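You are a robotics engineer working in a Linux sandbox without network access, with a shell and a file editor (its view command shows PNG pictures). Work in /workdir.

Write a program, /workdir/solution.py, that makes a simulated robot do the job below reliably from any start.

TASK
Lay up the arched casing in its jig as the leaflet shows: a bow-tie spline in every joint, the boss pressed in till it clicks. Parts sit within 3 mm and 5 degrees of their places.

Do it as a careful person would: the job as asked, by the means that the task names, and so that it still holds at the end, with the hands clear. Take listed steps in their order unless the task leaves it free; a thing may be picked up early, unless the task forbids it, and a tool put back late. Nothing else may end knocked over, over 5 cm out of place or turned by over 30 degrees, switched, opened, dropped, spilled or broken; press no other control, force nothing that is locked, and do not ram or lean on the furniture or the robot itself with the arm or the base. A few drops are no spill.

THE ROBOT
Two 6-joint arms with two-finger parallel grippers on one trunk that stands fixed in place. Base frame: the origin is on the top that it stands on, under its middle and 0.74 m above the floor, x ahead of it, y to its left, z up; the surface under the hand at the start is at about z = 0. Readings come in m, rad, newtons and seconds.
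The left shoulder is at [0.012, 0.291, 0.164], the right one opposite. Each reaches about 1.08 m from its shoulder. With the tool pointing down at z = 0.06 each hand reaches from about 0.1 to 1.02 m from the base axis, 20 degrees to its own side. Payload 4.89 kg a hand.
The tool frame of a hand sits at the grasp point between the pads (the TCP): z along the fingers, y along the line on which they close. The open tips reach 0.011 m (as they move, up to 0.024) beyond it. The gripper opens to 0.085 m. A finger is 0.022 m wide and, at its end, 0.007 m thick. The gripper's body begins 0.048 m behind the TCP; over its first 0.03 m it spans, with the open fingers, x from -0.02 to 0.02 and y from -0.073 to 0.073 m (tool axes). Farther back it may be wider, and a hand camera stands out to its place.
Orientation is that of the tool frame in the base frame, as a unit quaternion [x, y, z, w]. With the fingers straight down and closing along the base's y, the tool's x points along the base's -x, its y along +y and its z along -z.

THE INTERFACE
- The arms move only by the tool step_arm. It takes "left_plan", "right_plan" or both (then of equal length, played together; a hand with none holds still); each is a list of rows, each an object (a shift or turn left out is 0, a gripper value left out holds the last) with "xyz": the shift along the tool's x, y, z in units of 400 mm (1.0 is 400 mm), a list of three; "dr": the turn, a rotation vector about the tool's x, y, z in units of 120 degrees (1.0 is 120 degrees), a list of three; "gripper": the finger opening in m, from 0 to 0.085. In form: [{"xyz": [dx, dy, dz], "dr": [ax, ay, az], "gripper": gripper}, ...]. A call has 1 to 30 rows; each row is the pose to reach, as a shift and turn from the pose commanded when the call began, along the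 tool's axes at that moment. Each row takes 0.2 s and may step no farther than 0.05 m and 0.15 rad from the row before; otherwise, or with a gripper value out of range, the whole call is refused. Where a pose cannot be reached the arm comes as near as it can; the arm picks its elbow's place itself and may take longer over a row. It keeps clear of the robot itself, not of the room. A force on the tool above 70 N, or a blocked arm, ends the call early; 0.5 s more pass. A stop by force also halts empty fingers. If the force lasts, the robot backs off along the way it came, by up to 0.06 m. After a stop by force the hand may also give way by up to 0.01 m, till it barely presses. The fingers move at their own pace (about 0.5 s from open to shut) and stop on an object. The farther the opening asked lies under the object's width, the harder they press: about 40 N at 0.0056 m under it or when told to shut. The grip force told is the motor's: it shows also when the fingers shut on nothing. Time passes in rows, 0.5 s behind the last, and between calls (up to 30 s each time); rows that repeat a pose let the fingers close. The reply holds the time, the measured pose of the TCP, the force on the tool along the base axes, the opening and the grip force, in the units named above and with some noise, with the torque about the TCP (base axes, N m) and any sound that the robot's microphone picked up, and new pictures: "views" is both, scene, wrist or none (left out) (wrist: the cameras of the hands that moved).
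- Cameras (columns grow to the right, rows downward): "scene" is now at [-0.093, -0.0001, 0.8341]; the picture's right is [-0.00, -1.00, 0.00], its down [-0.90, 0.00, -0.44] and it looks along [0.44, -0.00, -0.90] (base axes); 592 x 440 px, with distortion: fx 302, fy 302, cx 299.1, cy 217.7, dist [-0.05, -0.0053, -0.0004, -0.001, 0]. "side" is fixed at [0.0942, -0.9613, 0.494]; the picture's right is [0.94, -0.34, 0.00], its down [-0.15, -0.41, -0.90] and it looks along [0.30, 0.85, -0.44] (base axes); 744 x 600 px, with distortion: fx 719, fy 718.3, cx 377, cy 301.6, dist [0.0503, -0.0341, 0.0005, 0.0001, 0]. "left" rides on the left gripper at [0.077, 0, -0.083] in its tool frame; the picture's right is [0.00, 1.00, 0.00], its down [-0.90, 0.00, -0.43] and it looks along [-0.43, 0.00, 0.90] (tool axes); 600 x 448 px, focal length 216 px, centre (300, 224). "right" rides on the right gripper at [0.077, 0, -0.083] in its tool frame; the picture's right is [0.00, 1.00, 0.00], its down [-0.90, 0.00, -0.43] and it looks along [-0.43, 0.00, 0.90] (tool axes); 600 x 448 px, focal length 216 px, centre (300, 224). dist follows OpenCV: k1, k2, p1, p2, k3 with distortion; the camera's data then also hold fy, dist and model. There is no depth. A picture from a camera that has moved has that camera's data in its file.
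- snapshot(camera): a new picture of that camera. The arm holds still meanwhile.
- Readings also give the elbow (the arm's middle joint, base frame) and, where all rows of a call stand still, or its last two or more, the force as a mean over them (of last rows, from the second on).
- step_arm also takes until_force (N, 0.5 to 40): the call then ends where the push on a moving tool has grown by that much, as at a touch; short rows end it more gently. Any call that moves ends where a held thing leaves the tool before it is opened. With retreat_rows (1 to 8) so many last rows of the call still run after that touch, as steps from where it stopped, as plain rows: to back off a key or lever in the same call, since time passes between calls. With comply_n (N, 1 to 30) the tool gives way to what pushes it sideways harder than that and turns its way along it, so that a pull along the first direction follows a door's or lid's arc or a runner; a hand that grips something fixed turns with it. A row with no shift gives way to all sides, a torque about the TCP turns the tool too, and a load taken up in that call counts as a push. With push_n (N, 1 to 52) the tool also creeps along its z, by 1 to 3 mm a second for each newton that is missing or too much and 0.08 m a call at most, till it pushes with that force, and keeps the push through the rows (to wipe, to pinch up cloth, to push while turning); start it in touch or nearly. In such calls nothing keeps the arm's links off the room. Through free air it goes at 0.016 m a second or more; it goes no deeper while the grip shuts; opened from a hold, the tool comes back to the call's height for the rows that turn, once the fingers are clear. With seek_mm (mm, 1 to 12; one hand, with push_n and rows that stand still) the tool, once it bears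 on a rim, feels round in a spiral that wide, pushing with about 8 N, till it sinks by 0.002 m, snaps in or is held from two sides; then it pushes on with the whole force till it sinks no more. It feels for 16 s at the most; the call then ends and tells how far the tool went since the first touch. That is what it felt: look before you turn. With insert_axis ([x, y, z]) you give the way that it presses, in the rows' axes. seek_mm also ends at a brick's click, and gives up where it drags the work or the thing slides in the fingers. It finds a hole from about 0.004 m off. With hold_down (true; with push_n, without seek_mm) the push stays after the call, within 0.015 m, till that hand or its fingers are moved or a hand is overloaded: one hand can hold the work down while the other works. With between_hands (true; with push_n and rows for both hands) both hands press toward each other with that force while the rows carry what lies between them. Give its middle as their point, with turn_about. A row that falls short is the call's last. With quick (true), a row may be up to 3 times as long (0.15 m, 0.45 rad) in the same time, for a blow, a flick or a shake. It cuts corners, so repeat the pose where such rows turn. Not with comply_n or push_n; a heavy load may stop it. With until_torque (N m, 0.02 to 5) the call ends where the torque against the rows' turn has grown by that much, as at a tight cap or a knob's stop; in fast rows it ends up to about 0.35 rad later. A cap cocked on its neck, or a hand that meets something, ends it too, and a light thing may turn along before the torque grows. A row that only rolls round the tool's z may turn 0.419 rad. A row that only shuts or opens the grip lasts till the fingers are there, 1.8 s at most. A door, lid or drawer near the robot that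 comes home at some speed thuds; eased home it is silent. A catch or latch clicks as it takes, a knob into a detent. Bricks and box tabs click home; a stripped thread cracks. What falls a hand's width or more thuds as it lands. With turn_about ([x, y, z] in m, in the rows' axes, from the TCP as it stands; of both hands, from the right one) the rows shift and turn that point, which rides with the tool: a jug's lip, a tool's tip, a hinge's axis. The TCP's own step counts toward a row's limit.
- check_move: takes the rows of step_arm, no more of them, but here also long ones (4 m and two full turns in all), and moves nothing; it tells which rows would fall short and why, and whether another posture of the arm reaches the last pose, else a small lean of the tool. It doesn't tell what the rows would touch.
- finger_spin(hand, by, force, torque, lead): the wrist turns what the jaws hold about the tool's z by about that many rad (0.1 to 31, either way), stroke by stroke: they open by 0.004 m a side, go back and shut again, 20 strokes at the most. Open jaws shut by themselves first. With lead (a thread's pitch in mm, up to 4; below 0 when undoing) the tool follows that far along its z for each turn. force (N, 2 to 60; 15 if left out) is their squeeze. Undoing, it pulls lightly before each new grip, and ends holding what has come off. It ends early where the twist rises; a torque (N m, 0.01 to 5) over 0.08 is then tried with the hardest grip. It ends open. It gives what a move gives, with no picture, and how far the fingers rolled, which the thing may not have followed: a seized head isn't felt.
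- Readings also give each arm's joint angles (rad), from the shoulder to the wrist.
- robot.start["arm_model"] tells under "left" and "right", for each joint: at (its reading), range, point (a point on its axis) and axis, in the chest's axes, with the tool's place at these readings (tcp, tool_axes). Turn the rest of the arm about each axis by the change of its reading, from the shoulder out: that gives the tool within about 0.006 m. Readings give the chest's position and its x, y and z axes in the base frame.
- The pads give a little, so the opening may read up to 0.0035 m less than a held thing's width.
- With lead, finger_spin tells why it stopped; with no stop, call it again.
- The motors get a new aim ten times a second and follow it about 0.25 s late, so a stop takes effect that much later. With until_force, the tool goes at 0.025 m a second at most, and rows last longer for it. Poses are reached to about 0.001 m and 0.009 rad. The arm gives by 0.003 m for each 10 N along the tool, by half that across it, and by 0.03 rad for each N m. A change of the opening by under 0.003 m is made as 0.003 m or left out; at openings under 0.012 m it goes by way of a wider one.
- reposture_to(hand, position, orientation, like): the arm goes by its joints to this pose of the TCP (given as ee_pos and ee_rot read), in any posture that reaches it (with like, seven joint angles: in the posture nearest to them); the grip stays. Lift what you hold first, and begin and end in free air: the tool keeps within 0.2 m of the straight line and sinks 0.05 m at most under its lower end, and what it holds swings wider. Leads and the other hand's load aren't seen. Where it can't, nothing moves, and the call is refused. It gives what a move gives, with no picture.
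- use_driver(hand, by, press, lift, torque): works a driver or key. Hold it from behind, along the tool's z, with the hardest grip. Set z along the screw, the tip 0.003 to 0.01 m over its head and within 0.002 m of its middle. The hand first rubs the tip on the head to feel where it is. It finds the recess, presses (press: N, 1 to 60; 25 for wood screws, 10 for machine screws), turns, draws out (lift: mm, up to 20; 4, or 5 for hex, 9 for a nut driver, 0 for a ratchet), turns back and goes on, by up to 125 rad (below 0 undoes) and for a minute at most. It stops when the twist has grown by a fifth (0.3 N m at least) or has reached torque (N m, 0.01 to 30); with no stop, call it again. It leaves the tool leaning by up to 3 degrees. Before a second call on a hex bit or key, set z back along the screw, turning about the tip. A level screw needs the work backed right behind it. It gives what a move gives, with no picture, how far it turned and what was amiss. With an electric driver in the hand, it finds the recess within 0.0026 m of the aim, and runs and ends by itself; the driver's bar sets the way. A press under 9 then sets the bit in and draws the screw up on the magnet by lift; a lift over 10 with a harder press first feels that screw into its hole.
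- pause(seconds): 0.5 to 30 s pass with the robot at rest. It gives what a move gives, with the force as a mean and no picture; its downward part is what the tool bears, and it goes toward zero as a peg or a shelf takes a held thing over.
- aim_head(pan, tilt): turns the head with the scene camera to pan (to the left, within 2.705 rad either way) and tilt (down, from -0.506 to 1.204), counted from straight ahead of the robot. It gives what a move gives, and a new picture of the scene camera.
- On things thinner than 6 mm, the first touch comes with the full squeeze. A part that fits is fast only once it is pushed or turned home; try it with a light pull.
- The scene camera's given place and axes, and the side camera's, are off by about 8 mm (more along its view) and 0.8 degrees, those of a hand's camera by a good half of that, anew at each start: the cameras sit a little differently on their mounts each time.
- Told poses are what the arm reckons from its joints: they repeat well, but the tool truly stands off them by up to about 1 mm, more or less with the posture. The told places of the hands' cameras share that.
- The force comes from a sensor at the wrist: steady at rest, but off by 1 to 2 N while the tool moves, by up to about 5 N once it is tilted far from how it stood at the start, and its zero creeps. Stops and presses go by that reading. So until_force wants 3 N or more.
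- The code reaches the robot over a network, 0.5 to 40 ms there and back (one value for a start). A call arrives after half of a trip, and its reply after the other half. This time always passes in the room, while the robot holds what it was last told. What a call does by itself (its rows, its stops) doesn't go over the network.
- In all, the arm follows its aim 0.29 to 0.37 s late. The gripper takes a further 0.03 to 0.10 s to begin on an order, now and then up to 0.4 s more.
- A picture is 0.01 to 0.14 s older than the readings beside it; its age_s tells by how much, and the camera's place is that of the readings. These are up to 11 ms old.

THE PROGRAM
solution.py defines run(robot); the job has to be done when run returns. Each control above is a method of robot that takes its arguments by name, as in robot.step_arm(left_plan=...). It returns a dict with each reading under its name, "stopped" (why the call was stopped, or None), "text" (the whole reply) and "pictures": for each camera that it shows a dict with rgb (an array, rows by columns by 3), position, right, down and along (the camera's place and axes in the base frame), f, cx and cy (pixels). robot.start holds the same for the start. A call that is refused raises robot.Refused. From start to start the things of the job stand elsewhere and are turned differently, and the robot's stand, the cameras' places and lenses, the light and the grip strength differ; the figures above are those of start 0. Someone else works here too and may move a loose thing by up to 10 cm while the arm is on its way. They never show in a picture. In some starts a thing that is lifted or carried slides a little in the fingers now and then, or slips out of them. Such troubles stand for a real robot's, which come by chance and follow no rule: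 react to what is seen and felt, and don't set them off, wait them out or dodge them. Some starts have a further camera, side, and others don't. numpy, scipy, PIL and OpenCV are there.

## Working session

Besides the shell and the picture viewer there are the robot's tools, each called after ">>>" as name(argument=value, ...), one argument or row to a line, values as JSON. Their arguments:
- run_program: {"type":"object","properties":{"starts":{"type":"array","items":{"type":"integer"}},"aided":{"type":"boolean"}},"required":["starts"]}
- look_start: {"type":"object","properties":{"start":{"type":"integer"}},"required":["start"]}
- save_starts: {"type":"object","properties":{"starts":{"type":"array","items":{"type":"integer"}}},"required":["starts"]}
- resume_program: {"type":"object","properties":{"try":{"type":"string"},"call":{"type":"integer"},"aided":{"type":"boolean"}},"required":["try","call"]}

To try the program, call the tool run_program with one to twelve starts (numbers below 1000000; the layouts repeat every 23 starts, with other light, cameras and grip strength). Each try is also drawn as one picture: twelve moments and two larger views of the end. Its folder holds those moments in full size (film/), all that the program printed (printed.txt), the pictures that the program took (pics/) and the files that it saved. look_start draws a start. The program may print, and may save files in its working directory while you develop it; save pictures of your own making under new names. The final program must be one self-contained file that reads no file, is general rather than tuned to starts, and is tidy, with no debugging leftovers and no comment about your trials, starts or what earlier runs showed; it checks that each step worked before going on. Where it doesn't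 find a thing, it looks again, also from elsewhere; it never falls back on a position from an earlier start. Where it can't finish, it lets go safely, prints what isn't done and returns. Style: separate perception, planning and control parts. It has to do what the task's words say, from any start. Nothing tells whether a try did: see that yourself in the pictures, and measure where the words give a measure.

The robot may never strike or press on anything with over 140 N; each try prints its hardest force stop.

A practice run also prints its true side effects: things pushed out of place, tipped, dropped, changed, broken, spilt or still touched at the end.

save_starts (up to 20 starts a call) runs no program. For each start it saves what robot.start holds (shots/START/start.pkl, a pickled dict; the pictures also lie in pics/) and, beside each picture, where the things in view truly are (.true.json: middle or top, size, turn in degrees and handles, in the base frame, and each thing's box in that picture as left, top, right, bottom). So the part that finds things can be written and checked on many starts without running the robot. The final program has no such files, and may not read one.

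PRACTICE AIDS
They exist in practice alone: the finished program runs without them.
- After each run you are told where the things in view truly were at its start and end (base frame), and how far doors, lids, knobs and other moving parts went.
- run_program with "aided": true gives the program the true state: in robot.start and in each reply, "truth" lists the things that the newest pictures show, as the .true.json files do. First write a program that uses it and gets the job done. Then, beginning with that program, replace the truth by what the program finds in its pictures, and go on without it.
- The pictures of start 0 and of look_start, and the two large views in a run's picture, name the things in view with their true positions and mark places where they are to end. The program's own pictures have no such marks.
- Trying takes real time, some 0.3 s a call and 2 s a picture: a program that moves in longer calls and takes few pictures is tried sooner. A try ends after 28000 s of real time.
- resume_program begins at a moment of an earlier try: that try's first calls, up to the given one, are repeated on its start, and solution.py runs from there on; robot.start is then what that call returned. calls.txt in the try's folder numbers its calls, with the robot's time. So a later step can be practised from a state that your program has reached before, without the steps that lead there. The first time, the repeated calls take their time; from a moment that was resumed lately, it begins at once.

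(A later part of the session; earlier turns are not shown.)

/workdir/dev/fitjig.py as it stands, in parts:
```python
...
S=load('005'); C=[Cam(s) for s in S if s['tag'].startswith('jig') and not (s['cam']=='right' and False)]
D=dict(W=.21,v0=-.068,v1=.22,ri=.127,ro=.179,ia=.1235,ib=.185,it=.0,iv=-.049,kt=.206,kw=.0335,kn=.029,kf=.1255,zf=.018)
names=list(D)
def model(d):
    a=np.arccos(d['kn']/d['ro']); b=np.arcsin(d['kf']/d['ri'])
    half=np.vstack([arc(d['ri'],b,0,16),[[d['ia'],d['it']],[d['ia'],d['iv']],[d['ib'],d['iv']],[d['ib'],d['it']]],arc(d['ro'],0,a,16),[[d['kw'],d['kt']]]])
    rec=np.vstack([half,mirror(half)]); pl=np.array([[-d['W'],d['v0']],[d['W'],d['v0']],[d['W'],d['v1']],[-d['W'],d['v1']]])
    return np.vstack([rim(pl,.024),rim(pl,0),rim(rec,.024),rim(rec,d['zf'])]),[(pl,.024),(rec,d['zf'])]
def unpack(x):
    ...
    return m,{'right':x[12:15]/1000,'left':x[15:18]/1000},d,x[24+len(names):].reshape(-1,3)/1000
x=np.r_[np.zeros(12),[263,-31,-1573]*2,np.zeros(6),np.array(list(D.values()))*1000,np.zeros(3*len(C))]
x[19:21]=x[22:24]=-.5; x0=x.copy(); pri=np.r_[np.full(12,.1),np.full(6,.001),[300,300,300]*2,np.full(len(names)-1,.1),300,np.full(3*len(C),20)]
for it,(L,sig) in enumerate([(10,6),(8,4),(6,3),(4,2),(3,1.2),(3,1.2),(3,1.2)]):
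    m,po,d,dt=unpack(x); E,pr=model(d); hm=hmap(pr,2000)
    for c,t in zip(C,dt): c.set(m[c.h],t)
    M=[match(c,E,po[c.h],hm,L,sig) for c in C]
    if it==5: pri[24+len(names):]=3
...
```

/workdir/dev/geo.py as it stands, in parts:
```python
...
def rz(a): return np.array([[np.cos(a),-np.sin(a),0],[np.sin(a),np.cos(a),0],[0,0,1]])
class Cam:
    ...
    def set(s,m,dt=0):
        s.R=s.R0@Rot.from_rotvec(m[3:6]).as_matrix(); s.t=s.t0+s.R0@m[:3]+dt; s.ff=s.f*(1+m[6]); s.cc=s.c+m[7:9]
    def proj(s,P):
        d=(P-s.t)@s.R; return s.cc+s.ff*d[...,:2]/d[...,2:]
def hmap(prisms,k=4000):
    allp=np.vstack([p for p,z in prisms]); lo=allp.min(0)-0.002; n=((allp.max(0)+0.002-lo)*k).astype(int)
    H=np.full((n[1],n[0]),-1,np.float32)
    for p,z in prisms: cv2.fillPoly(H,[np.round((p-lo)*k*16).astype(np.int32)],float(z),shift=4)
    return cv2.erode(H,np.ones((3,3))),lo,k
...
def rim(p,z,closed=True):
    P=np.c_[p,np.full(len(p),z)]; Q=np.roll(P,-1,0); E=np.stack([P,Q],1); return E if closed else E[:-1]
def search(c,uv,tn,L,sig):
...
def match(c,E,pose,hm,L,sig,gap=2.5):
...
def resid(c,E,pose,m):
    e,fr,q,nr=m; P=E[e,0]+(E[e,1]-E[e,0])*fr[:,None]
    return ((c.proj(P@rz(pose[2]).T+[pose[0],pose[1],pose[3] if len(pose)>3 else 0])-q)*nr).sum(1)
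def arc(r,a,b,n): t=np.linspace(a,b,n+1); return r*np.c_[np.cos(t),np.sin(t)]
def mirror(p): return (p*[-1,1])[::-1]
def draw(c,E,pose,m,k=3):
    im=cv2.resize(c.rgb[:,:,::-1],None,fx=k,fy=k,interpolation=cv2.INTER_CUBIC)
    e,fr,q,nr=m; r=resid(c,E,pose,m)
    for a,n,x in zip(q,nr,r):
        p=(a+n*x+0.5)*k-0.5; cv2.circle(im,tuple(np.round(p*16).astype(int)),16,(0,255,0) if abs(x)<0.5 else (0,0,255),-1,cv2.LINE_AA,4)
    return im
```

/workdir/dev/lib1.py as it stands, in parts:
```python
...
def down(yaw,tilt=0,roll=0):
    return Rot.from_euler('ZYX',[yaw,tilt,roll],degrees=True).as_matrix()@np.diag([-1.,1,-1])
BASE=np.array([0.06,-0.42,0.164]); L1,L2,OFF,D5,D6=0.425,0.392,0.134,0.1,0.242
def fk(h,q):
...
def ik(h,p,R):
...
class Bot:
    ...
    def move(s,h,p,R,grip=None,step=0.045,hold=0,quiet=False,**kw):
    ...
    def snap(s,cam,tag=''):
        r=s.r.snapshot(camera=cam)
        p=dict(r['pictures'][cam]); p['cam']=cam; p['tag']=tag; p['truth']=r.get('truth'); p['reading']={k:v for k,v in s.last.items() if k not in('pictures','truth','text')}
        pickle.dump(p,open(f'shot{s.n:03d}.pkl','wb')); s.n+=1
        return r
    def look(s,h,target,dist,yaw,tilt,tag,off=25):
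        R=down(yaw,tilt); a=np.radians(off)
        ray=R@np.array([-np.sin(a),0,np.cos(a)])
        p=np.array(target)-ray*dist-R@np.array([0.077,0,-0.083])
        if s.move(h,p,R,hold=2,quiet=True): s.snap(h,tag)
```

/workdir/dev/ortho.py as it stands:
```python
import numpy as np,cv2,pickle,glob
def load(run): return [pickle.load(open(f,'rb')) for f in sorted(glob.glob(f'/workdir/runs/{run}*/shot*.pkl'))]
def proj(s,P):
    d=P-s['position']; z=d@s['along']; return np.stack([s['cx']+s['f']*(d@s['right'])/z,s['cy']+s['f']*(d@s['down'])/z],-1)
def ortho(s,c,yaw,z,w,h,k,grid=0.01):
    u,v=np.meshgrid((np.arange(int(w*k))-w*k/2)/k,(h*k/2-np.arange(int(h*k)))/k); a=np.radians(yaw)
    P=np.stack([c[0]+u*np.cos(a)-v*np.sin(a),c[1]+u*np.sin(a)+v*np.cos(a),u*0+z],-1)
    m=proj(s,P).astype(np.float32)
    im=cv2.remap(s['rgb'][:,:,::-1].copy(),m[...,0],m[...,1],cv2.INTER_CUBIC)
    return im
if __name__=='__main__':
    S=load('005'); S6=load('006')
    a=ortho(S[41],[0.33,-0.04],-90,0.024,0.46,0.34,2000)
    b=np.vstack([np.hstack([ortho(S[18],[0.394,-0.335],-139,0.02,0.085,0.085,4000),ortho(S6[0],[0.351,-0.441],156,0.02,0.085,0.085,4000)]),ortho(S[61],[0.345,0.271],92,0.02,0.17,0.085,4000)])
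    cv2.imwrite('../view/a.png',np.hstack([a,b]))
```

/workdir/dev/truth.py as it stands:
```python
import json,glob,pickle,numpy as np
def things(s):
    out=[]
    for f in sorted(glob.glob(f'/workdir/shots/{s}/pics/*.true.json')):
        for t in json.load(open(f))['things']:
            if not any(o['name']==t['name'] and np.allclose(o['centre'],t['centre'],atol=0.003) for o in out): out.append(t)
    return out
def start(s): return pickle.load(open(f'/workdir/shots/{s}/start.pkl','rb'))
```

View /workdir/view/a.png

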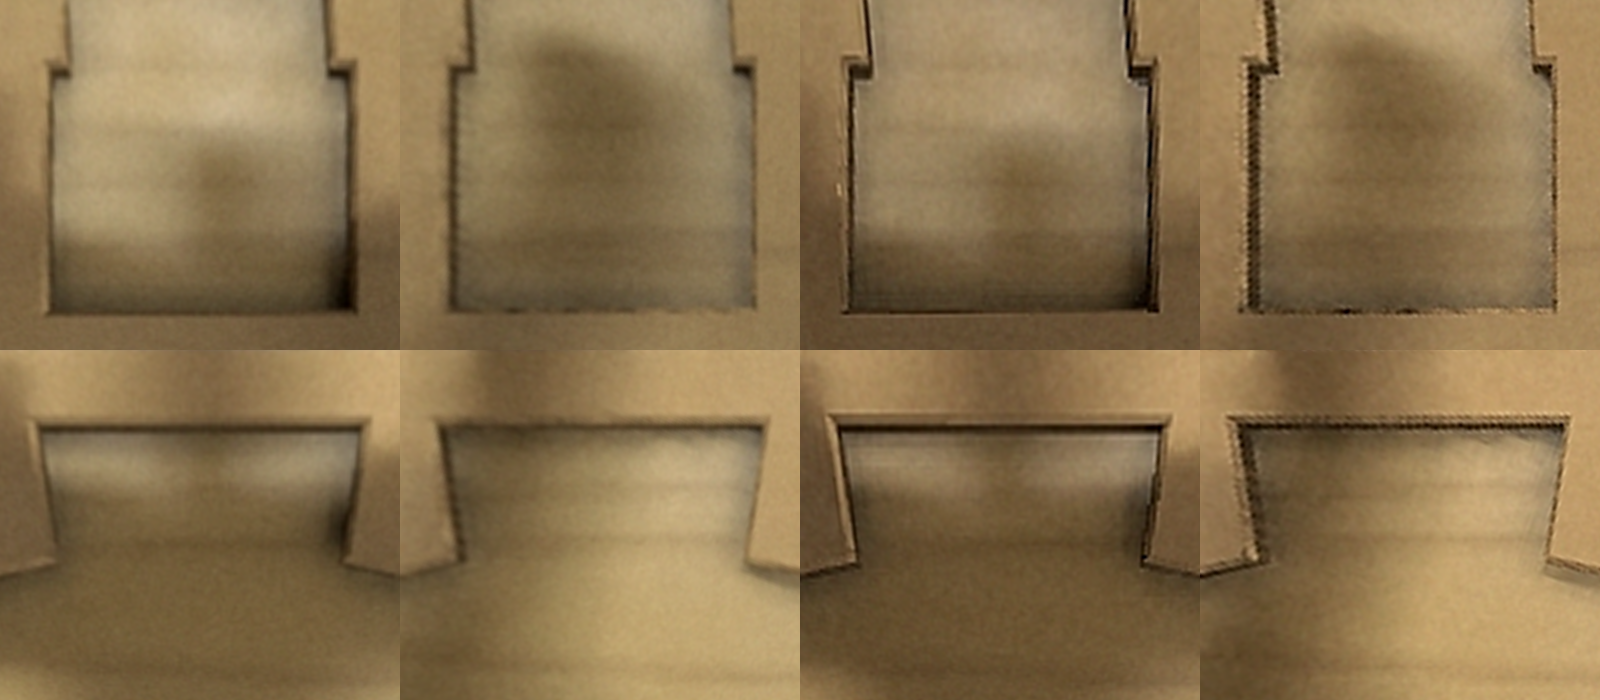

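```bash
cd /workdir/dev; cat > epi.py <<'E'
from geo import *
def epi(C,poses,segs,z,hm=None,W=0.006,maxd=0.2):
    """rows: view slope; columns: offset along the edge's normal in plane z. segs: list of (a,b) 2D, normal to the right of a->b"""
    off=np.linspace(-W,W,361); acc=np.zeros((60,361)); cnt=np.zeros(60)
    for c,pose in zip(C,poses):
        R=rz(pose[2]); t=np.array([pose[0],pose[1],0]); eye=R.T@(c.t-t)
        for a,b in segs:
            a=np.array(a);b=np.array(b); L=np.linalg.norm(b-a); d=(b-a)/L; n=np.array([d[1],-d[0]])
            s=np.arange(0,L,0.0005); P2=a+d*s[:,None,None]+n*off[None,:,None]; P=np.concatenate([P2,np.full(P2.shape[:2]+(1,),z)],2)
            if np.linalg.norm(eye-P[len(s)//2,180])>maxd: continue
            q=c.proj(P@R.T+t).astype(np.float32)
            if q.min()<3 or q[...,0].max()>597 or q[...,1].max()>445 or c.mask[q[...,1].astype(int),q[...,0].astype(int)].any(): continue
            pr=cv2.remap(c.img.mean(2),q[...,0],q[...,1],cv2.INTER_CUBIC).mean(0); pr=pr/pr.mean()
            sl=(eye[:2]-a)@n/(eye[2]-z); k=int(round(sl*25+30))
            if 0<=k<60: acc[k]+=pr; cnt[k]+=1
    im=acc/np.maximum(cnt,1)[:,None]; im=np.clip((im-1)*500+140,0,255)*(cnt[:,None]>0)
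    im=cv2.resize(im.astype(np.uint8),(361,480),interpolation=cv2.INTER_NEAREST); im=cv2.cvtColor(im,cv2.COLOR_GRAY2BGR)
    for i in range(0,361,30):
        for y in (44,144,244,344,444): cv2.line(im,(i,y-3),(i,y+3),(0,0,255) if i==180 else (0,255,0),1)
    return im
if __name__=='__main__':
    from avg import *
    ps=[po[c.h] for c in C]
    def arcs(r):
        p=arc(r,np.radians(4),np.radians(78),19); p2=mirror(p); return list(zip(p[:-1],p[1:]))+list(zip(p2[:-1],p2[1:]))
    ims=[epi(C,ps,arcs(.180),.024),epi(C,ps,arcs(.128),.024),epi(C,ps,[((.184,-.044),(.184,-.004)),((-.184,-.004),(-.184,-.044)),((.124,-.004),(.124,-.044)),((-.124,-.044),(-.124,-.004))],.024,maxd=.3),
     epi(C,ps,[((.21,v),(.21,v+.04)) for v in np.arange(-.06,.18,.04)]+[((-.21,v+.04),(-.21,v)) for v in np.arange(-.06,.18,.04)],.024)]
    cv2.imwrite('../view/a.png',np.hstack([np.pad(i,((0,0),(0,10),(0,0)),constant_values=255) for i in ims]))
E
python3 epi.py
```

```text
(no output)
```

View /workdir/view/a.png

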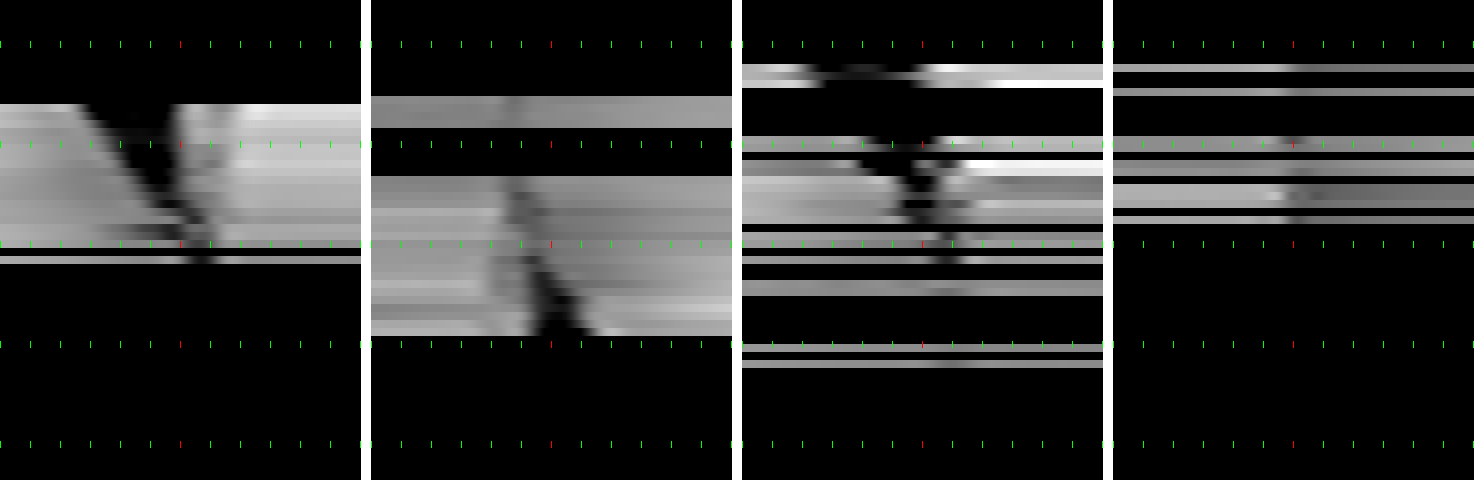

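```bash
cd /workdir/dev; cat >> geo.py <<'E'
def offset(p,d):
    """offset a CCW polygon outward by d"""
    e=np.roll(p,-1,0)-p; e/=np.linalg.norm(e,axis=1)[:,None]; n=np.c_[e[:,1],-e[:,0]]; m=np.roll(n,1,0)
    area=np.sum(p[:,0]*np.roll(p[:,1],-1)-p[:,1]*np.roll(p[:,0],-1))
    return p+np.sign(area)*d*(n+m)/(1+(n*m).sum(1))[:,None]
def posts(p,z0,z1): return np.stack([np.c_[p,np.full(len(p),z0)],np.c_[p,np.full(len(p),z1)]],1)
E
python3 - <<'E'
s=open('fitjig.py').read()
s=s.replace("D=dict(W=.21,v0=-.068,v1=.22,ri=.127,ro=.179,ia=.1235,ib=.185,it=.0,iv=-.049,kt=.206,kw=.0335,kn=.029,kf=.1255,zf=.018)","D=dict(W=.21,v0=-.066,v1=.222,ri=.1275,ro=.1805,ia=.1235,ib=.1845,it=.0005,iv=-.0485,kt=.205,kw=.033,kn=.029,kf=.126,ch=.001,zf=.018)")
s=s.replace("rim(rec,.024),rim(rec,d['zf'])]),[(pl,.024),(rec,d['zf'])]","rim(offset(rec,d['ch']),.024),rim(rec,.024-d['ch']),rim(rec,d['zf'])]),[(pl,.024)]+[(offset(rec,d['ch']*(1-k/4)),.024-d['ch']*(k+1)/4) for k in range(4)]+[(rec,d['zf'])]")
s=s.replace("[(10,6),(8,4),(6,3),(4,2),(3,1.2),(3,1.2),(3,1.2)]","[(4,2),(3,1.2),(3,1.2),(3,1),(3,1),(3,1),(3,1)]").replace("x=np.r_[np.zeros(12),[263,-31,-1573]*2","x=np.r_[[4.5,2.6,2.2,3,-1.5,1.5,1.15,-3.3,-6.4,2.3,-2.4,-5],[256.1,-30.1,-1570]*2").replace("hm,L,sig)","hm,L,sig,gap=1.6)").replace("hmap(pr,2000)","hmap(pr,4000)")
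open('fitjig.py','w').write(s)
E
python3 fitjig.py
cat > fitparts.py <<'E'
from geo import *
import sys
mount=pickle.load(open('jigfit.pkl','rb'))[0]
def pocket(c,a,d):
    """dovetail at mouth centre c, pointing inward along angle a; points in order right mouth, right end, left end, left mouth"""
    u=np.array([np.cos(a),np.sin(a)]); n=np.array([u[1],-u[0]])
    return np.array([c+n*d['m'],c+n*d['e']+u*d['l'],c-n*d['e']+u*d['l'],c-n*d['m']])
def imp(d):
    pk=pocket(np.array([0,d['b']]),-np.pi/2,d); out=np.array([[-d['a'],-d['b']],[d['a'],-d['b']],[d['a'],d['b']],[-d['a'],d['b']]])
    top=np.vstack([out[:3],pk[::-1],out[3:]])
    return np.vstack([rim(top,d['h']),rim(offset(out,-d['cb']),d['cb']),rim(pk,d['zf']),posts(out,.001,d['h']-.001),posts(pk,d['zf'],d['h']-.001)]),[(out,d['h']),(pk,d['zf'])]
def key(d):
    t=d['th']*10; side=lambda v:np.array([v*np.tan(t)-d['g'],v]); ctr=np.array([0,.1656])
    pk=pocket(side(d['rm']*np.cos(t)),np.pi-t,d)
    h=np.array([side(d['v0']),side(d['v1'])]); out=np.vstack([h,mirror(h)])-ctr
    h=np.array([side(d['vh']),side(d['v1'])]); head=np.vstack([h,mirror(h)])-ctr
    h=np.vstack([side(d['v0']),pk[::-1],side(d['vh'])]); low=np.vstack([mirror(h),h])-ctr
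    hole=arc(d['hr']/np.cos(np.pi/8),np.pi/8,2*np.pi+np.pi/8,8)[:-1]+[0,d['hv']]-ctr
    pks=[pk-ctr,mirror(pk)-ctr]
    return np.vstack([rim(low,d['h'],False),rim(head,d['H']-d['c']),rim(offset(head,-d['c']),d['H']),rim(hole,d['H']),rim(out,d['cb'])]+[rim(p,d['zf']) for p in pks]+[posts(out[[0,3]],.001,d['h']-.001),posts(out[1:3],.001,d['H']-.001)]),[(out,d['h']),(head,d['H']-d['c']),(offset(head,-d['c']),d['H']),(hole,.02)]+[(p,d['zf']) for p in pks]
def seg(d):
    t=d['th']*10; ctr=np.array([0,.150]); a=np.pi/2-t; e=np.array([np.cos(a),np.sin(a)])
    pk=pocket(e*d['rm'],a+np.pi/2,d); o=arc(d['ro'],a,np.pi-a,8); i=arc(d['ri'],np.pi-a,a,8)
    out=np.vstack([o,i])-ctr; pks=[pk-ctr,mirror(pk)-ctr]
    l=np.vstack([e*d['ri'],pk[::-1],e*d['ro']])
    return np.vstack([rim(o-ctr,d['ho'],False),rim(i-ctr,d['hi'],False),rim(l-ctr,d['h'],False),rim(mirror(l)-ctr,d['h'],False),rim(out,d['cb'])]+[rim(p,d['zf']) for p in pks]+[posts(out[[0,8,9,17]],.001,d['h']-.001)]),[(out,d['h'])]+[(p,d['zf']) for p in pks]
def spl(d):
    h=np.array([[d['e'],-d['l']],[d['w'],0],[d['e'],d['l']]]); out=np.vstack([h,mirror(h)])
    return np.vstack([rim(out,d['h']),rim(out,d['cb']),posts(out,.001,d['h']-.001)]),[(out,d['h'])]
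def boss(d):
    o=arc(d['r'],0,2*np.pi,12)[:-1]
    return np.vstack([rim(o,d['h']),rim(o,d['b'])]),[(o,d['h'])]
def fit(shots,model,D,pose,name):
    C=[Cam(s) for s in shots]; names=list(D)
    def unpack(x): return x[:3]/1000,dict(zip(names,x[3:3+len(names)]/1000)),x[3+len(names):].reshape(-1,3)/1000
    x=np.r_[np.array(pose)*1000,list(D.values()),np.zeros(3*len(C))]; x0=x.copy(); pri=np.r_[[.001]*3,[.7]*len(names),np.full(3*len(C),6)]
    for it,(L,sig) in enumerate([(6,3),(5,2),(4,2),(3,1.2),(3,1.2),(3,1.2),(3,1.2)]):
        po,d,dt=unpack(x); E,pr=model(d); hm=hmap(pr)
        for c,t in zip(C,dt): c.set(mount[c.h],t)
        M=[match(c,E,po,hm,L,sig) for c in C]
        def f(x):
            po,d,dt=unpack(x); E,_=model(d); out=[]
            for c,mm,t in zip(C,M,dt):
                c.set(mount[c.h],t)
                if mm is not None: out.append(resid(c,E,po,mm))
            return np.concatenate(out)
        r=f(x); J=np.stack([(f(x+np.eye(len(x))[i]*.01)-r)/.01 for i in range(len(x))],1); dx=np.zeros(len(x))
        for _ in range(10):
            w=1/(1+((r+J@dx)/(sig/3))**2); A=J.T@(J*w[:,None])+np.diag(pri**2); dx=-np.linalg.solve(A,J.T@(w*r)+pri**2*(x-x0))
        x+=dx
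    r=f(x); po,d,dt=unpack(x); print(name,len(r),np.median(abs(r)).round(3),po[:2]*1000,np.degrees(po[2]).round(2),{k:round(float(v)*1000,2) for k,v in d.items()})
    E,_=model(d); ims=[]
    for c,mm in list(zip(C,M))[:4]:
        if mm is None: continue
        im=draw(c,E,po,mm,3); q=(mm[2].max(0)+mm[2].min(0))/2*3; ims.append(cv2.getRectSubPix(im,(470,470),tuple(q)))
    return np.hstack(ims+[ims[0]*0]*(4-len(ims)))
S5=load('005'); S6=load('006'); T=lambda S,t:[s for s in S if s['tag']==t]
a=fit(T(S6,'imp'),imp,dict(a=30,b=24,h=20,m=7,e=11,l=18.5,zf=6,cb=.5),[.351,-.441,np.radians(156)],'imp')
b=fit(T(S5,'key')[:5],key,dict(th=15.7,g=0.2,v0=126.4,v1=205,vh=172,rm=154,h=20,H=30,c=1.2,m=7,e=11,l=18.5,zf=6,hr=7,hv=189,cb=.5),[.394,-.335,np.radians(-139)],'key')
c=fit(T(S5,'seg'),seg,dict(th=35.2,ri=128,ro=180,rm=154,h=20,hi=21,ho=21,m=7,e=11,l=18.5,zf=6,cb=.5),[.345,.271,np.radians(92)],'seg')
d=fit(T(S6,'spl')+T(S6,'boss')[2:]+T(S5,'key')[1:2],spl,dict(e=10,w=6,l=18,h=24,cb=.5),[.505,-.394,np.radians(148)],'spl')
e=fit(T(S6,'boss'),boss,dict(r=13.5,h=18.5,b=8),[.404,-.53,0],'boss')
cv2.imwrite('../view/a.png',np.vstack([b,c]))
E
python3 fitparts.py
```

```text
25360 0.208 [    4.536     2.817     2.144     3.917    -1.689     1.9       1.067    -3.269    -6.775     2.357    -2.204    -5.231   255.928   -29.885 -1570.026   256.124   -30.229 -1570.265     0.
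    -0.5      -0.5      -0.       -0.5      -0.5  ]
{'W': 210.03, 'v0': -66.26, 'v1': 221.93, 'ri': 127.54, 'ro': 180.3, 'ia': 122.64, 'ib': 185.07, 'it': 1.15, 'iv': -48.69, 'kt': 205.76, 'kw': 33.0, 'kn': 28.46, 'kf': 126.04, 'ch': -0.02, 'zf': 18.0}
[0.215 0.157 0.189]
imp 856 0.232 [ 351.066 -441.232] 155.85 {'a': 29.88, 'b': 23.91, 'h': 22.28, 'm': 6.13, 'e': 10.55, 'l': 18.23, 'zf': 8.72, 'cb': 0.5}
key 1349 0.221 [ 393.932 -334.673] -139.43 {'th': 15.39, 'g': -0.51, 'v0': 126.12, 'v1': 205.71, 'vh': 172.43, 'rm': 153.75, 'h': 21.6, 'H': 30.41, 'c': 1.47, 'm': 5.94, 'e': 10.45, 'l': 18.37, 'zf': 10.14, 'hr': 6.92, 'hv': 188.51, 'cb': 0.69}
seg 1450 0.126 [345.535 271.27 ] 92.44 {'th': 35.38, 'ri': 128.58, 'ro': 180.93, 'rm': 154.74, 'h': 21.7, 'hi': 22.19, 'ho': 21.62, 'm': 5.89, 'e': 10.49, 'l': 18.44, 'zf': 12.15, 'cb': 0.99}
spl 379 0.18 [ 504.67  -393.648] 147.47 {'e': 9.81, 'w': 5.77, 'l': 18.1, 'h': 23.11, 'cb': 1.89}
boss 189 0.233 [ 404.325 -530.341] 0.4 {'r': 14.04, 'h': 19.64, 'b': 9.11}
```

View /workdir/view/a.png

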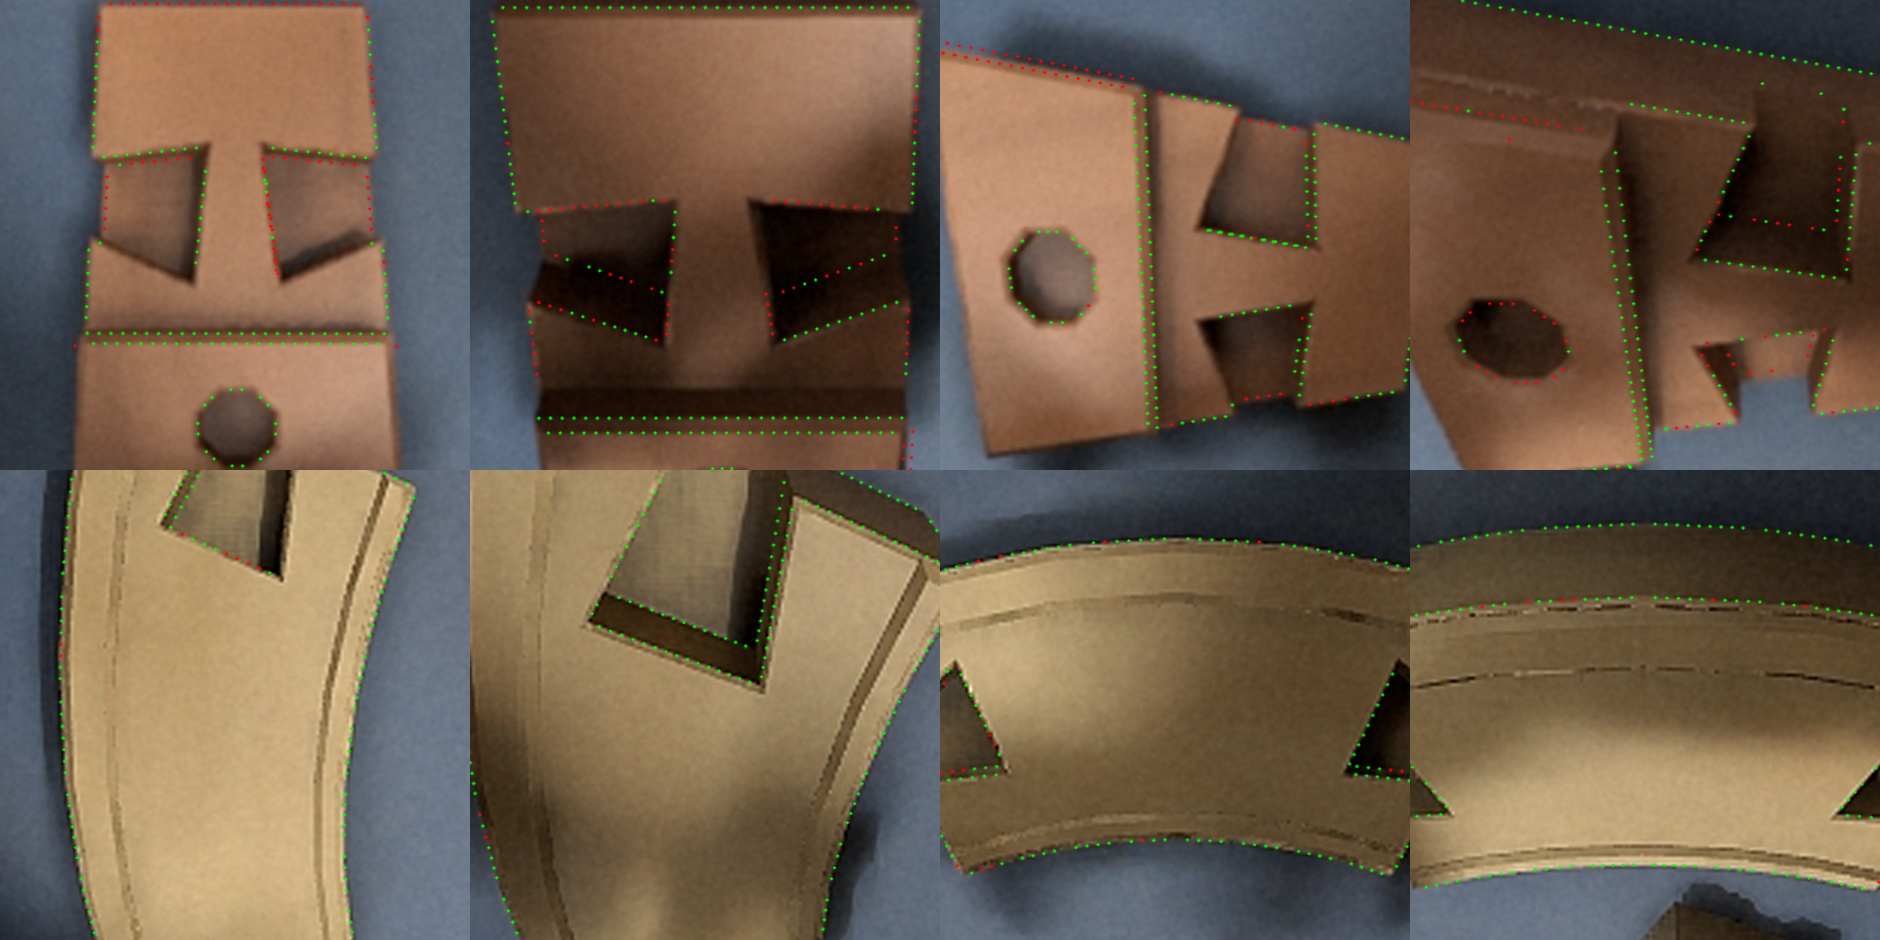

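```bash
cd /workdir/dev; cat > probe.py <<'E'
from lib1 import *
import re,collections
np.set_printoptions(precision=3,suppress=True,linewidth=200)
def segd(a,b,c,d):
    t=np.linspace(0,1,25)[:,None]; P=a+(b-a)*t; e=d-c; s=np.clip((P-c)@e/(e@e+1e-12),0,1)[:,None]
    return np.linalg.norm(P-c-s*e,axis=1).min()
def caps(q,g):
    q1,q2,q4,q5,q6,q7=q
    er=np.array([np.cos(q1),np.sin(q1),0]); el=np.array([-er[1],er[0],0]); ez=np.array([0,0,1.])
    phi=q2+q4-q5; w=np.cos(phi)*er-np.sin(phi)*ez
    u=np.sin(q2)*er+np.cos(q2)*ez; f=np.sin(q2+q4)*er+np.cos(q2+q4)*ez
    S=BASE+.138*el; E=S+L1*u-.131*el; W1=E+L2*f; W2=W1+.127*el; W3=W2+.1*w
    p,R=fk('right',q); T=lambda *v:p+R@np.array(v)
    tip=0.024-0.013*(g/0.085)**3
    return dict(base=(BASE-[0,0,.1],BASE+[0,0,.02],.06),foot=(BASE-[0,0,.164],BASE-[0,0,.15],.075),sh=(S-.1*el,S+.02*el,.06),up=(S,S+.4*u,.05),elb=(E+.02*el,E+.14*el,.055),fore=(E+.01*f,E+.39*f,.038),
      w1=(W1-.02*el,W1+.12*el,.04),w2=(W2-.01*w,W2+.11*w,.04),w3=(W3-.02*R[:,2],W3+.06*R[:,2],.04),body=(T(0,0,-.15),T(0,0,-.095),.04),cam=(T(.08,-.012,-.09),T(.08,.012,-.09),.02),
      kn=(T(0,-g/2-.01,-.055),T(0,g/2+.01,-.055),.021),f1=(T(0,g/2+.002,tip-.04),T(0,g/2+.002,tip-.01),.011),f2=(T(0,-g/2-.002,tip-.04),T(0,-g/2-.002,tip-.01),.011),
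      mfoot=(np.array([0,0,0.]),np.array([0,0,.05]),.05),mast=(np.array([0,0,.05]),np.array([-.12,0,.8]),.02))
pairs=[(a,b) for a in ('w1','w2','w3','body','cam','kn','f1','f2') for b in ('base','foot','sh','up','mfoot','mast')]+[(a,'fore') for a in ('body','cam','kn')]+[('fore',b) for b in ('base','sh','mast')]+[('elb','mast'),('up','mast')]
P=pickle.load(open('../runs/006_start0/probe.pkl','rb')); res=collections.defaultdict(list)
for pa,pb,R,g,t in P:
    m=re.search(r'\(row (\d+): (.*?); short by ([\d.]+) m and ([\d.]+) rad',t); row=int(m[1]); d=float(m[3])
    if row!=8: res['early '+m[2]].append((row,0)); continue
    p=pb+(pa-pb)/np.linalg.norm(pa-pb)*d; q=ik('right',p,R)
    if q is None: res['noik'].append((0,0)); continue
    if 'joint' in m[2]: res[m[2]].append((q[2],q[5])); continue
    c=caps(q,g); ds=[segd(*c[a][:2],*c[b][:2])-c[a][2]-c[b][2] for a,b in pairs]; i=int(np.argmin(ds))
    res[pairs[i]].append((ds[i]*1000,float(m[4])))
for k,v in sorted(res.items(),key=lambda kv:-len(kv[1])):
    v=np.array(v); print(k,len(v),np.percentile(v[:,0],[0,10,50,90,100]),np.percentile(v[:,1],[0,50,100]))
E
python3 probe.py
```

```text
('w1', 'base') 156 [37.854 39.115 41.563 42.543 43.184] [0. 0. 0.]
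early the arm would meet the robot's body 109 [5. 6. 7. 7. 7.] [0. 0. 0.]
('w2', 'up') 98 [35.471 36.469 38.914 42.558 43.724] [0. 0. 0.]
('cam', 'sh') 92 [-6.656  0.234 15.956 27.54  37.689] [0. 0. 0.]
early joint 6 at its end (1 is at the shoulder) 59 [5. 5. 6. 6. 6.] [0. 0. 0.]
('kn', 'mfoot') 52 [-5.689 -1.506  9.378 21.831 32.772] [0. 0. 0.]
early the arm would meet the other arm 25 [6. 6. 6. 7. 7.] [0. 0. 0.]
('f1', 'foot') 24 [ 0.494 10.657 22.43  37.341 41.921] [0. 0. 0.]
('f2', 'mfoot') 19 [-7.179 -5.502  3.627 14.592 23.725] [0. 0. 0.]
('f1', 'mfoot') 14 [-1.255 -0.391  7.205 26.042 85.179] [0. 0. 0.]
('cam', 'fore') 10 [28.682 31.274 34.604 39.572 44.02 ] [0. 0. 0.]
('cam', 'mast') 10 [-8.616 -8.295 -5.653 -4.058  2.113] [0. 0. 0.]
('w2', 'mast') 8 [-7.012 -6.67  -4.747  4.91   5.096] [0. 0. 0.]
('cam', 'mfoot') 7 [-4.246 -3.347 -2.144 -0.205 -0.161] [0. 0. 0.]
('f2', 'foot') 5 [-8.483 -7.5   21.316 29.814 30.145] [0. 0. 0.]
('w2', 'sh') 3 [42.793 42.863 43.142 43.435 43.509] [0. 0. 0.]
('w3', 'mast') 3 [-2.781 -2.681 -2.281 -0.983 -0.659] [0. 0. 0.]
('body', 'mfoot') 2 [ 2.273  3.632  9.07  14.507 15.867] [0. 0. 0.]
('kn', 'sh') 1 [37.107 37.107 37.107 37.107 37.107] [0. 0. 0.]
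```

```bash
cd /workdir/dev; cat > near.py <<'E'
from truth import *
L=[]
for s in range(23):
    for t in things(s):
        if t['name'][:3] in('lea','glu'): continue
        c=np.array(t['centre'][:2])
        for nm,b,lim in (('R',(0.06,-.42),.17),('L',(0.06,.42),.18),('M',(0,0),.14)):
            d=c-b; r=np.hypot(*d)
            if r<lim:
                az=np.degrees(np.arctan2(d[1],d[0])); L.append((nm,round(r,3),s,t['name'][:3],round(az),round((t['yaw']-az+90)%180-90),round(np.hypot(*(c-np.array(b)*[1,-1])),2)))
for l in sorted(L): print(*l,end=' | ')
E
python3 near.py; cat > probefit.py <<'E'
from lib1 import *
import re
from scipy.optimize import least_squares
np.set_printoptions(precision=1,suppress=True,linewidth=200)
def segd(a,b,c,d):
    t=np.linspace(0,1,21)[None,:,None]; P=a[:,None]+(b-a)[:,None]*t; e=(d-c)[:,None]; s=np.clip(((P-c[:,None])*e).sum(2)/((e*e).sum(2)+1e-12),0,1)[...,None]
    return np.linalg.norm(P-c[:,None]-s*e,axis=2).min(1)
P=pickle.load(open('../runs/006_start0/probe.pkl','rb')); Q=[];G=[]
for pa,pb,R,g,t in P:
    m=re.search(r'\(row (\d+): (.*?); short by ([\d.]+) m and ([\d.]+) rad',t)
    if int(m[1])!=8 or 'body' not in m[2]: continue
    Q.append(ik('right',pb+(pa-pb)/np.linalg.norm(pa-pb)*float(m[3]),R)); G.append(g)
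Q=np.array(Q);G=np.array(G); N=len(Q); F=[fk('right',q) for q in Q]; p=np.array([f[0] for f in F]); R=np.array([f[1] for f in F])
q1,q2,q4,q5,q6,q7=Q.T[:,:,None]; z=q1*0
er=np.hstack([np.cos(q1),np.sin(q1),z]); el=np.hstack([-np.sin(q1),np.cos(q1),z]); ez=np.array([0,0,1.])
phi=q2+q4-q5; w=np.cos(phi)*er-np.sin(phi)*ez; u=np.sin(q2)*er+np.cos(q2)*ez; f=np.sin(q2+q4)*er+np.cos(q2+q4)*ez
S=BASE+.138*el; E=S+L1*u-.131*el; W1=E+L2*f; W2=W1+.127*el; W3=W2+.1*w; C=lambda *v:np.tile(v,(N,1)).astype(float)
T=lambda x,y,z:p+R[:,:,0]*x+R[:,:,1]*(G*0+y)[:,None]+R[:,:,2]*(G*0+z)[:,None]
D=dict(cx=80,cz=-90,cy=12,cr=25,kg=500,ky=10,kz=-55,kr=21,fg=500,fy=2,fz=0,fr=11,fz2=-30,footr=60,footz=50,mr=20,mz=30,mastr=10,mx=-120,bodyr=40,shr=60,m0=0)
def dist(x):
    d=dict(zip(D,x/1000)); ky=d['kg']*G+d['ky']; fy=d['fg']*G+d['fy']
    c=dict(base=(C(.06,-.42,.064),C(.06,-.42,.184),.06),foot=(C(.06,-.42,0),C(.06,-.42,d['footz']),d['footr']),sh=(S-.1*el,S+.02*el,d['shr']),up=(S,S+.4*u,.05),fore=(E+.01*f,E+.39*f,.038),
      w1=(W1-.02*el,W1+.12*el,.04),w2=(W2-.01*w,W2+.11*w,.04),w3=(W3-.02*R[:,:,2],W3+.06*R[:,:,2],.04),body=(T(0,0,-.15),T(0,0,-.095),d['bodyr']),cam=(T(d['cx'],-d['cy'],d['cz']),T(d['cx'],d['cy'],d['cz']),d['cr']),
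      kn=(T(0,-ky,d['kz']),T(0,ky,d['kz']),d['kr']),f1=(T(0,fy,d['fz2']),T(0,fy,d['fz']),d['fr']),f2=(T(0,-fy,d['fz2']),T(0,-fy,d['fz']),d['fr']),
      mfoot=(C(0,0,0),C(0,0,d['mz']),d['mr']),mast=(C(d['m0'],0,.05),C(d['mx'],0,.8),d['mastr']))
    return np.array([segd(*c[a][:2],*c[b][:2])-c[a][2]-c[b][2] for a,b in pairs])*1000-40
pairs=[(a,b) for a in ('w1','w2','w3','body','cam','kn','f1','f2') for b in ('base','foot','sh','up','mfoot','mast')]+[(a,'fore') for a in ('cam','kn')]
x0=np.array(list(D.values()),float)
r=least_squares(lambda x:np.r_[dist(x).min(0),(x-x0)*np.array([.01 if k in('kg','fg') else .1 for k in D])],x0,loss='soft_l1',f_scale=2,diff_step=None,x_scale=10)
print(); print(dict(zip(D,r.x.round(1).tolist()))); ds=dist(r.x); i=ds.argmin(0)
for k in np.unique(i): print(pairs[k],(i==k).sum(),np.percentile(ds.min(0)[i==k],[0,10,50,90,100]))
E
python3 probefit.py
```

```text
L 0.133 8 cur -73 57 0.71 | L 0.135 2 cur 13 81 0.88 | L 0.135 5 cur -15 -72 0.81 | L 0.139 9 cur -19 89 0.8 | L 0.141 11 cur -24 -63 0.79 | L 0.144 17 cur -68 -73 0.71 | L 0.153 13 cur -19 28 0.8 | L 0.153 16 cur -17 18 0.81 | L 0.153 21 cur -24 74 0.79 | L 0.156 0 cur -32 -61 0.77 | L 0.157 6 cur -16 79 0.81 | L 0.157 14 cur 0 0 0.85 | L 0.161 3 cur 24 47 0.92 | L 0.163 17 cur 17 -53 0.9 | L 0.165 22 cur -1 -88 0.85 | L 0.169 12 cur -32 -72 0.76 | L 0.177 1 cur -41 -33 0.74 | L 0.178 6 cur -76 71 0.67 | M 0.105 6 bow 5 -23 0.11 | M 0.109 9 bow -35 46 0.11 | M 0.113 22 bow 47 86 0.11 | M 0.12 7 bow -43 8 0.12 | M 0.123 14 tap -33 -79 0.12 | M 0.124 7 bow 32 -79 0.12 | M 0.125 16 bow 3 23 0.13 | M 0.132 1 cur 25 72 0.13 | M 0.132 11 bow -3 -64 0.13 | R 0.122 19 rou 121 64 0.74 | R 0.125 22 ree 104 -44 0.72 | R 0.126 11 rou 23 17 0.8 | R 0.131 4 bow -55 29 0.95 | R 0.132 21 bow -21 -39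 0.9 | R 0.134 13 bow 29 47 0.78 | R 0.134 16 bow 65 88 0.72 | R 0.136 10 bow -5 29 0.86 | R 0.14 0 ree 43 68 0.75 | R 0.14 7 bow 101 16 0.7 | R 0.14 17 rou 91 -70 0.7 | R 0.141 8 bow 1 50 0.85 | R 0.144 19 bow -4 17 0.86 | R 0.146 5 ree 66 -39 0.71 | R 0.146 17 bow 2 -22 0.85 | R 0.148 18 rou -96 89 0.99 | R 0.153 0 bow -7 18 0.87 | R 0.153 1 bow -14 30 0.89 | R 0.154 10 ree 58 10 0.71 | R 0.157 11 bow -31 89 0.93 | R 0.16 9 bow 74 54 0.69 | R 0.161 5 ree -21 20 0.91 | R 0.161 6 bow 39 46 0.75 | R 0.161 14 ree 25 54 0.78 | R 0.162 21 bow -62 68 0.99 | R 0.163 4 bow 88 -55 0.68 | R 0.163 13 rou -62 57 0.99 | R 0.164 2 bow 56 -79 0.71 | R 0.165 3 tap 8 -8 0.83 | R 0.165 19 ree -51 -16 0.97 | R 0.166 1 tap 110 14 0.69 | R 0.17 9 ree 110 54 0.68 | 
{'cx': -1.3, 'cz': -114.9, 'cy': 46.6, 'cr': 27.1, 'kg': 404.8, 'ky': 43.8, 'kz': -48.1, 'kr': 15.6, 'fg': 169.7, 'fy': 38.5, 'fz': -1.5, 'fr': 16.2, 'fz2': -32.3, 'footr': 47.5, 'footz': 50.0, 'mr': 8.7, 'mz': 35.9, 'mastr': -28.8, 'mx': -105.2, 'bodyr': 68.9, 'shr': 44.7, 'm0': 0.9}
('w1', 'base') 181 [-2.1 -1.   1.6  2.5 20. ]
('w2', 'up') 108 [-4.5 -3.5 -1.   2.6  3.7]
('w2', 'mast') 4 [-1.2 -0.5  1.8  7.4  9.7]
('w3', 'mast') 2 [1.7 2.  3.1 4.2 4.4]
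('body', 'base') 9 [-13.4 -12.9  -5.8   0.5   0.6]
('body', 'sh') 2 [-1.7 -1.3  0.3  1.9  2.3]
('body', 'up') 44 [-14.2 -11.    8.7  19.2  20.7]
('body', 'mfoot') 33 [-18.3  -6.5   0.8  21.6  23.8]
('body', 'mast') 4 [-11.1  -9.7  -5.1  -3.8  -3.7]
('kn', 'base') 4 [-4.8 -3.9 -0.9  1.1  1.7]
('kn', 'up') 3 [-4.3 -4.3 -4.3 -1.9 -1.3]
('kn', 'mfoot') 29 [-13.2  -8.1   2.1  10.4  12. ]
('f1', 'base') 20 [-11.9  -8.8  -0.6   4.5   6.3]
('f1', 'foot') 1 [0. 0. 0. 0. 0.]
('f1', 'mfoot') 19 [-6.2 -3.6 -0.1  5.1  7.1]
('f2', 'base') 16 [-12.8  -2.3   5.2  14.1  15.5]
('f2', 'mfoot') 22 [-7.2 -5.9 -0.9  1.8  6.4]
('cam', 'fore') 2 [-0.2 -0.2  0.   0.3  0.3]
```

```bash
cd /workdir/dev; python3 - <<'E'
s=open('probefit.py').read()
s=s.replace("G.append(g)","G.append(0.085)").replace("cx=80,cz=-90,cy=12,cr=25,kg=500,ky=10,kz=-55,kr=21,fg=500,fy=2,fz=0,fr=11,fz2=-30,footr=60,footz=50,mr=20,mz=30,mastr=10,mx=-120,bodyr=40,shr=60,m0=0","cx=75,cz=-95,cy=12,cr=10,kg=500,ky=12,kz=-58,kr=20,fg=500,fy=4,fz=0,fr=9,fz2=-30,footr=50,footz=50,mr=10,mz=30,mastr=-20,mx=-120,bodyr=40,shr=60,m0=0")
s=s.replace(".01 if k in('kg','fg')","1 if k in('kg','fg','shr','bodyr')")
s+='''
res=ds.min(0)
for k in np.argsort(-abs(res))[:14]:
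    print(pairs[i[k]],res[k].round(1),'r',np.hypot(*(p[k]-BASE)[:2]).round(3),(p[k]*1000).round(),'tilt',np.degrees(np.arccos(-R[k,2,2])).round(),np.degrees(Q[k]).round())
'''
open('probefit.py','w').write(s)
E
python3 probefit.py
```

```text
{'cx': 97.6, 'cz': -102.0, 'cy': -13.7, 'cr': -3.7, 'kg': 500.0, 'ky': 9.4, 'kz': -52.6, 'kr': 30.6, 'fg': 500.0, 'fy': 7.1, 'fz': 2.5, 'fr': 13.6, 'fz2': -30.0, 'footr': 24.3, 'footz': 50.0, 'mr': 9.2, 'mz': 28.8, 'mastr': -21.0, 'mx': -195.8, 'bodyr': 40.0, 'shr': 31.9, 'm0': 22.2}
('w1', 'base') 173 [-2.1 -1.1  1.6  2.5  3.2]
('w2', 'up') 102 [-4.5 -3.5 -1.1  2.7  3.7]
('w2', 'mast') 7 [-7.9 -6.9 -2.8  2.7  7.9]
('w3', 'mast') 3 [-3.6 -2.9  0.1  1.7  2.1]
('cam', 'base') 12 [-9.1 -9.  -7.7 -3.4  0.3]
('cam', 'sh') 1 [-8.3 -8.3 -8.3 -8.3 -8.3]
('cam', 'up') 49 [-3.8 -1.3  0.8  3.   4.6]
('cam', 'mast') 14 [-3.9 -1.3  0.8  6.1 11.4]
('kn', 'base') 6 [-4.2 -3.1 -0.3  1.2  2.2]
('kn', 'up') 5 [-5.1 -4.9 -2.3 -0.8 -0.7]
('kn', 'mfoot') 45 [-5.1 -2.3 -0.1  6.4 14.3]
('kn', 'mast') 6 [-1.9 -1.7  0.4  1.4  1.5]
('f1', 'base') 20 [-10.8  -7.5   1.9   4.1   6.5]
('f1', 'mfoot') 16 [-2.8 -2.6 -0.1  4.3  5.6]
('f2', 'base') 12 [-10.   -7.7   0.1   5.3   6. ]
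('f2', 'mfoot') 22 [-8.5 -3.4 -0.6  3.4  4.2]
('cam', 'fore') 10 [-5.2 -4.4 -0.6  1.2  2.6]
('kn', 'mfoot') 14.3 r 0.364 [ 65. -56.  20.] tilt 0.0 [ 68.   3. 144. 146.  90. -57.]
('kn', 'mfoot') 12.6 r 0.336 [ 34. -85.  20.] tilt 15.0 [ 66.   2. 140. 129.  84. -68.]
('cam', 'mast') 11.4 r 0.433 [91. 12. 20.] tilt 15.0 [ 71.  16. 122. 124.  95.  72.]
('f1', 'base') -10.8 r 0.125 [ 185. -424.   20.] tilt 45.0 [ -3.  -6. 156. 118. 123. -40.]
('f2', 'base') -10.0 r 0.091 [ 121. -352.   20.] tilt 45.0 [ 10.  -9. 156. 104. 109. -20.]
('f1', 'base') -9.4 r 0.118 [ 115. -316.   20.] tilt 45.0 [ 56.  -6. 155. 114. 120. -35.]
('cam', 'base') -9.1 r 0.122 [ 182. -423.   20.] tilt 30.0 [-39. -22. 158. 110. 104. -26.]
('cam', 'base') -9.0 r 0.122 [ 110. -309.   20.] tilt 30.0 [ 28. -22. 158. 110. 104. -26.]
('kn', 'mfoot') 8.7 r 0.407 [ 77. -13.  20.] tilt 0.0 [  68.    8.  137.  145.   90. -112.]
('cam', 'base') -8.7 r 0.122 [ 125. -524.   20.] tilt 30.0 [-95. -22. 158. 110. 105. -27.]
('f2', 'mfoot') -8.5 r 0.436 [59. 16. 20.] tilt 33.0 [ 52.  12. 144. 154.  57.  63.]
('cam', 'base') -8.5 r 0.123 [ 183. -419.   20.] tilt 30.0 [-38. -22. 158. 110. 104. -25.]
('cam', 'sh') -8.3 r 0.124 [ 140. -326.   20.] tilt 30.0 [ 10. -21. 158. 109. 103. -24.]
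('cam', 'base') -8.3 r 0.122 [ 182. -429.   20.] tilt 30.0 [-35. -21. 159. 112. 107. -32.]
```

```bash
cd /workdir; cat dev/lib1.py > solution.py; cat >> solution.py <<'E'
def run(robot):
    b=Bot(robot)
    b.move('left',[0.64,0.06,0.35],down(0))
    b.move('left',[0.45,0.55,0.35],down(0))
    b.move('right',[0.45,-0.45,0.3],down(0))
    for pan in (-2.4,-1.5,1.5,2.4):
        robot.aim_head(pan=pan,tilt=0.7)
    robot.aim_head(pan=0,tilt=1.1); b.snap('scene','scene')
    b.move('right',[0.3,-0.1,0.2],down(100)); b.snap('right','mast')
    b.move('right',[0.22,-0.03,0.1],down(170,-25)); b.snap('right','mast')
    b.move('right',[0.15,-0.12,0.1],down(130,-25)); b.snap('right','mast')
    b.move('right',[0.4,-0.2,0.15],down(0))
    t=[0.476,-0.314,0.015]
    for yaw in (19,-71,60):
        b.look('right',t,0.14,yaw,0,'spl',5)
        b.look('right',t,0.11,yaw,-35,'spl',20)
        b.move('right',b.cmd['right'][0]*[1,1,0]+[0,0,0.1],b.cmd['right'][1],quiet=True)
    log=[]
    p=np.array([0.35,-0.1,0.1]); R=down(0)
    b.move('right',p,R)
    def go(d,**kw):
        nonlocal p
        p=p+np.array(d)/1000; r=b.move('right',p,R,quiet=True,**kw)
        log.append((d,p.copy(),R,{k:v for k,v in r.items() if k.startswith('right')}))
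    for d in ([0,0,-.5],[0,0,.5],[.25,0,0],[-.25,0,0],[0,.25,0],[0,-.25,0]):
        for i in range(20): go(d)
    for i in range(6):
        go([0,0,20]); go([0,0,-20])
    for i in range(6):
        go([0,0,20]); go([0,0,-20],step=0.002)
    rng=np.random.default_rng(0)
    for i in range(30): go(list(rng.normal(0,8,3)))
    pickle.dump(log,open('log.pkl','wb'))
E
```

```text
(no output)
```

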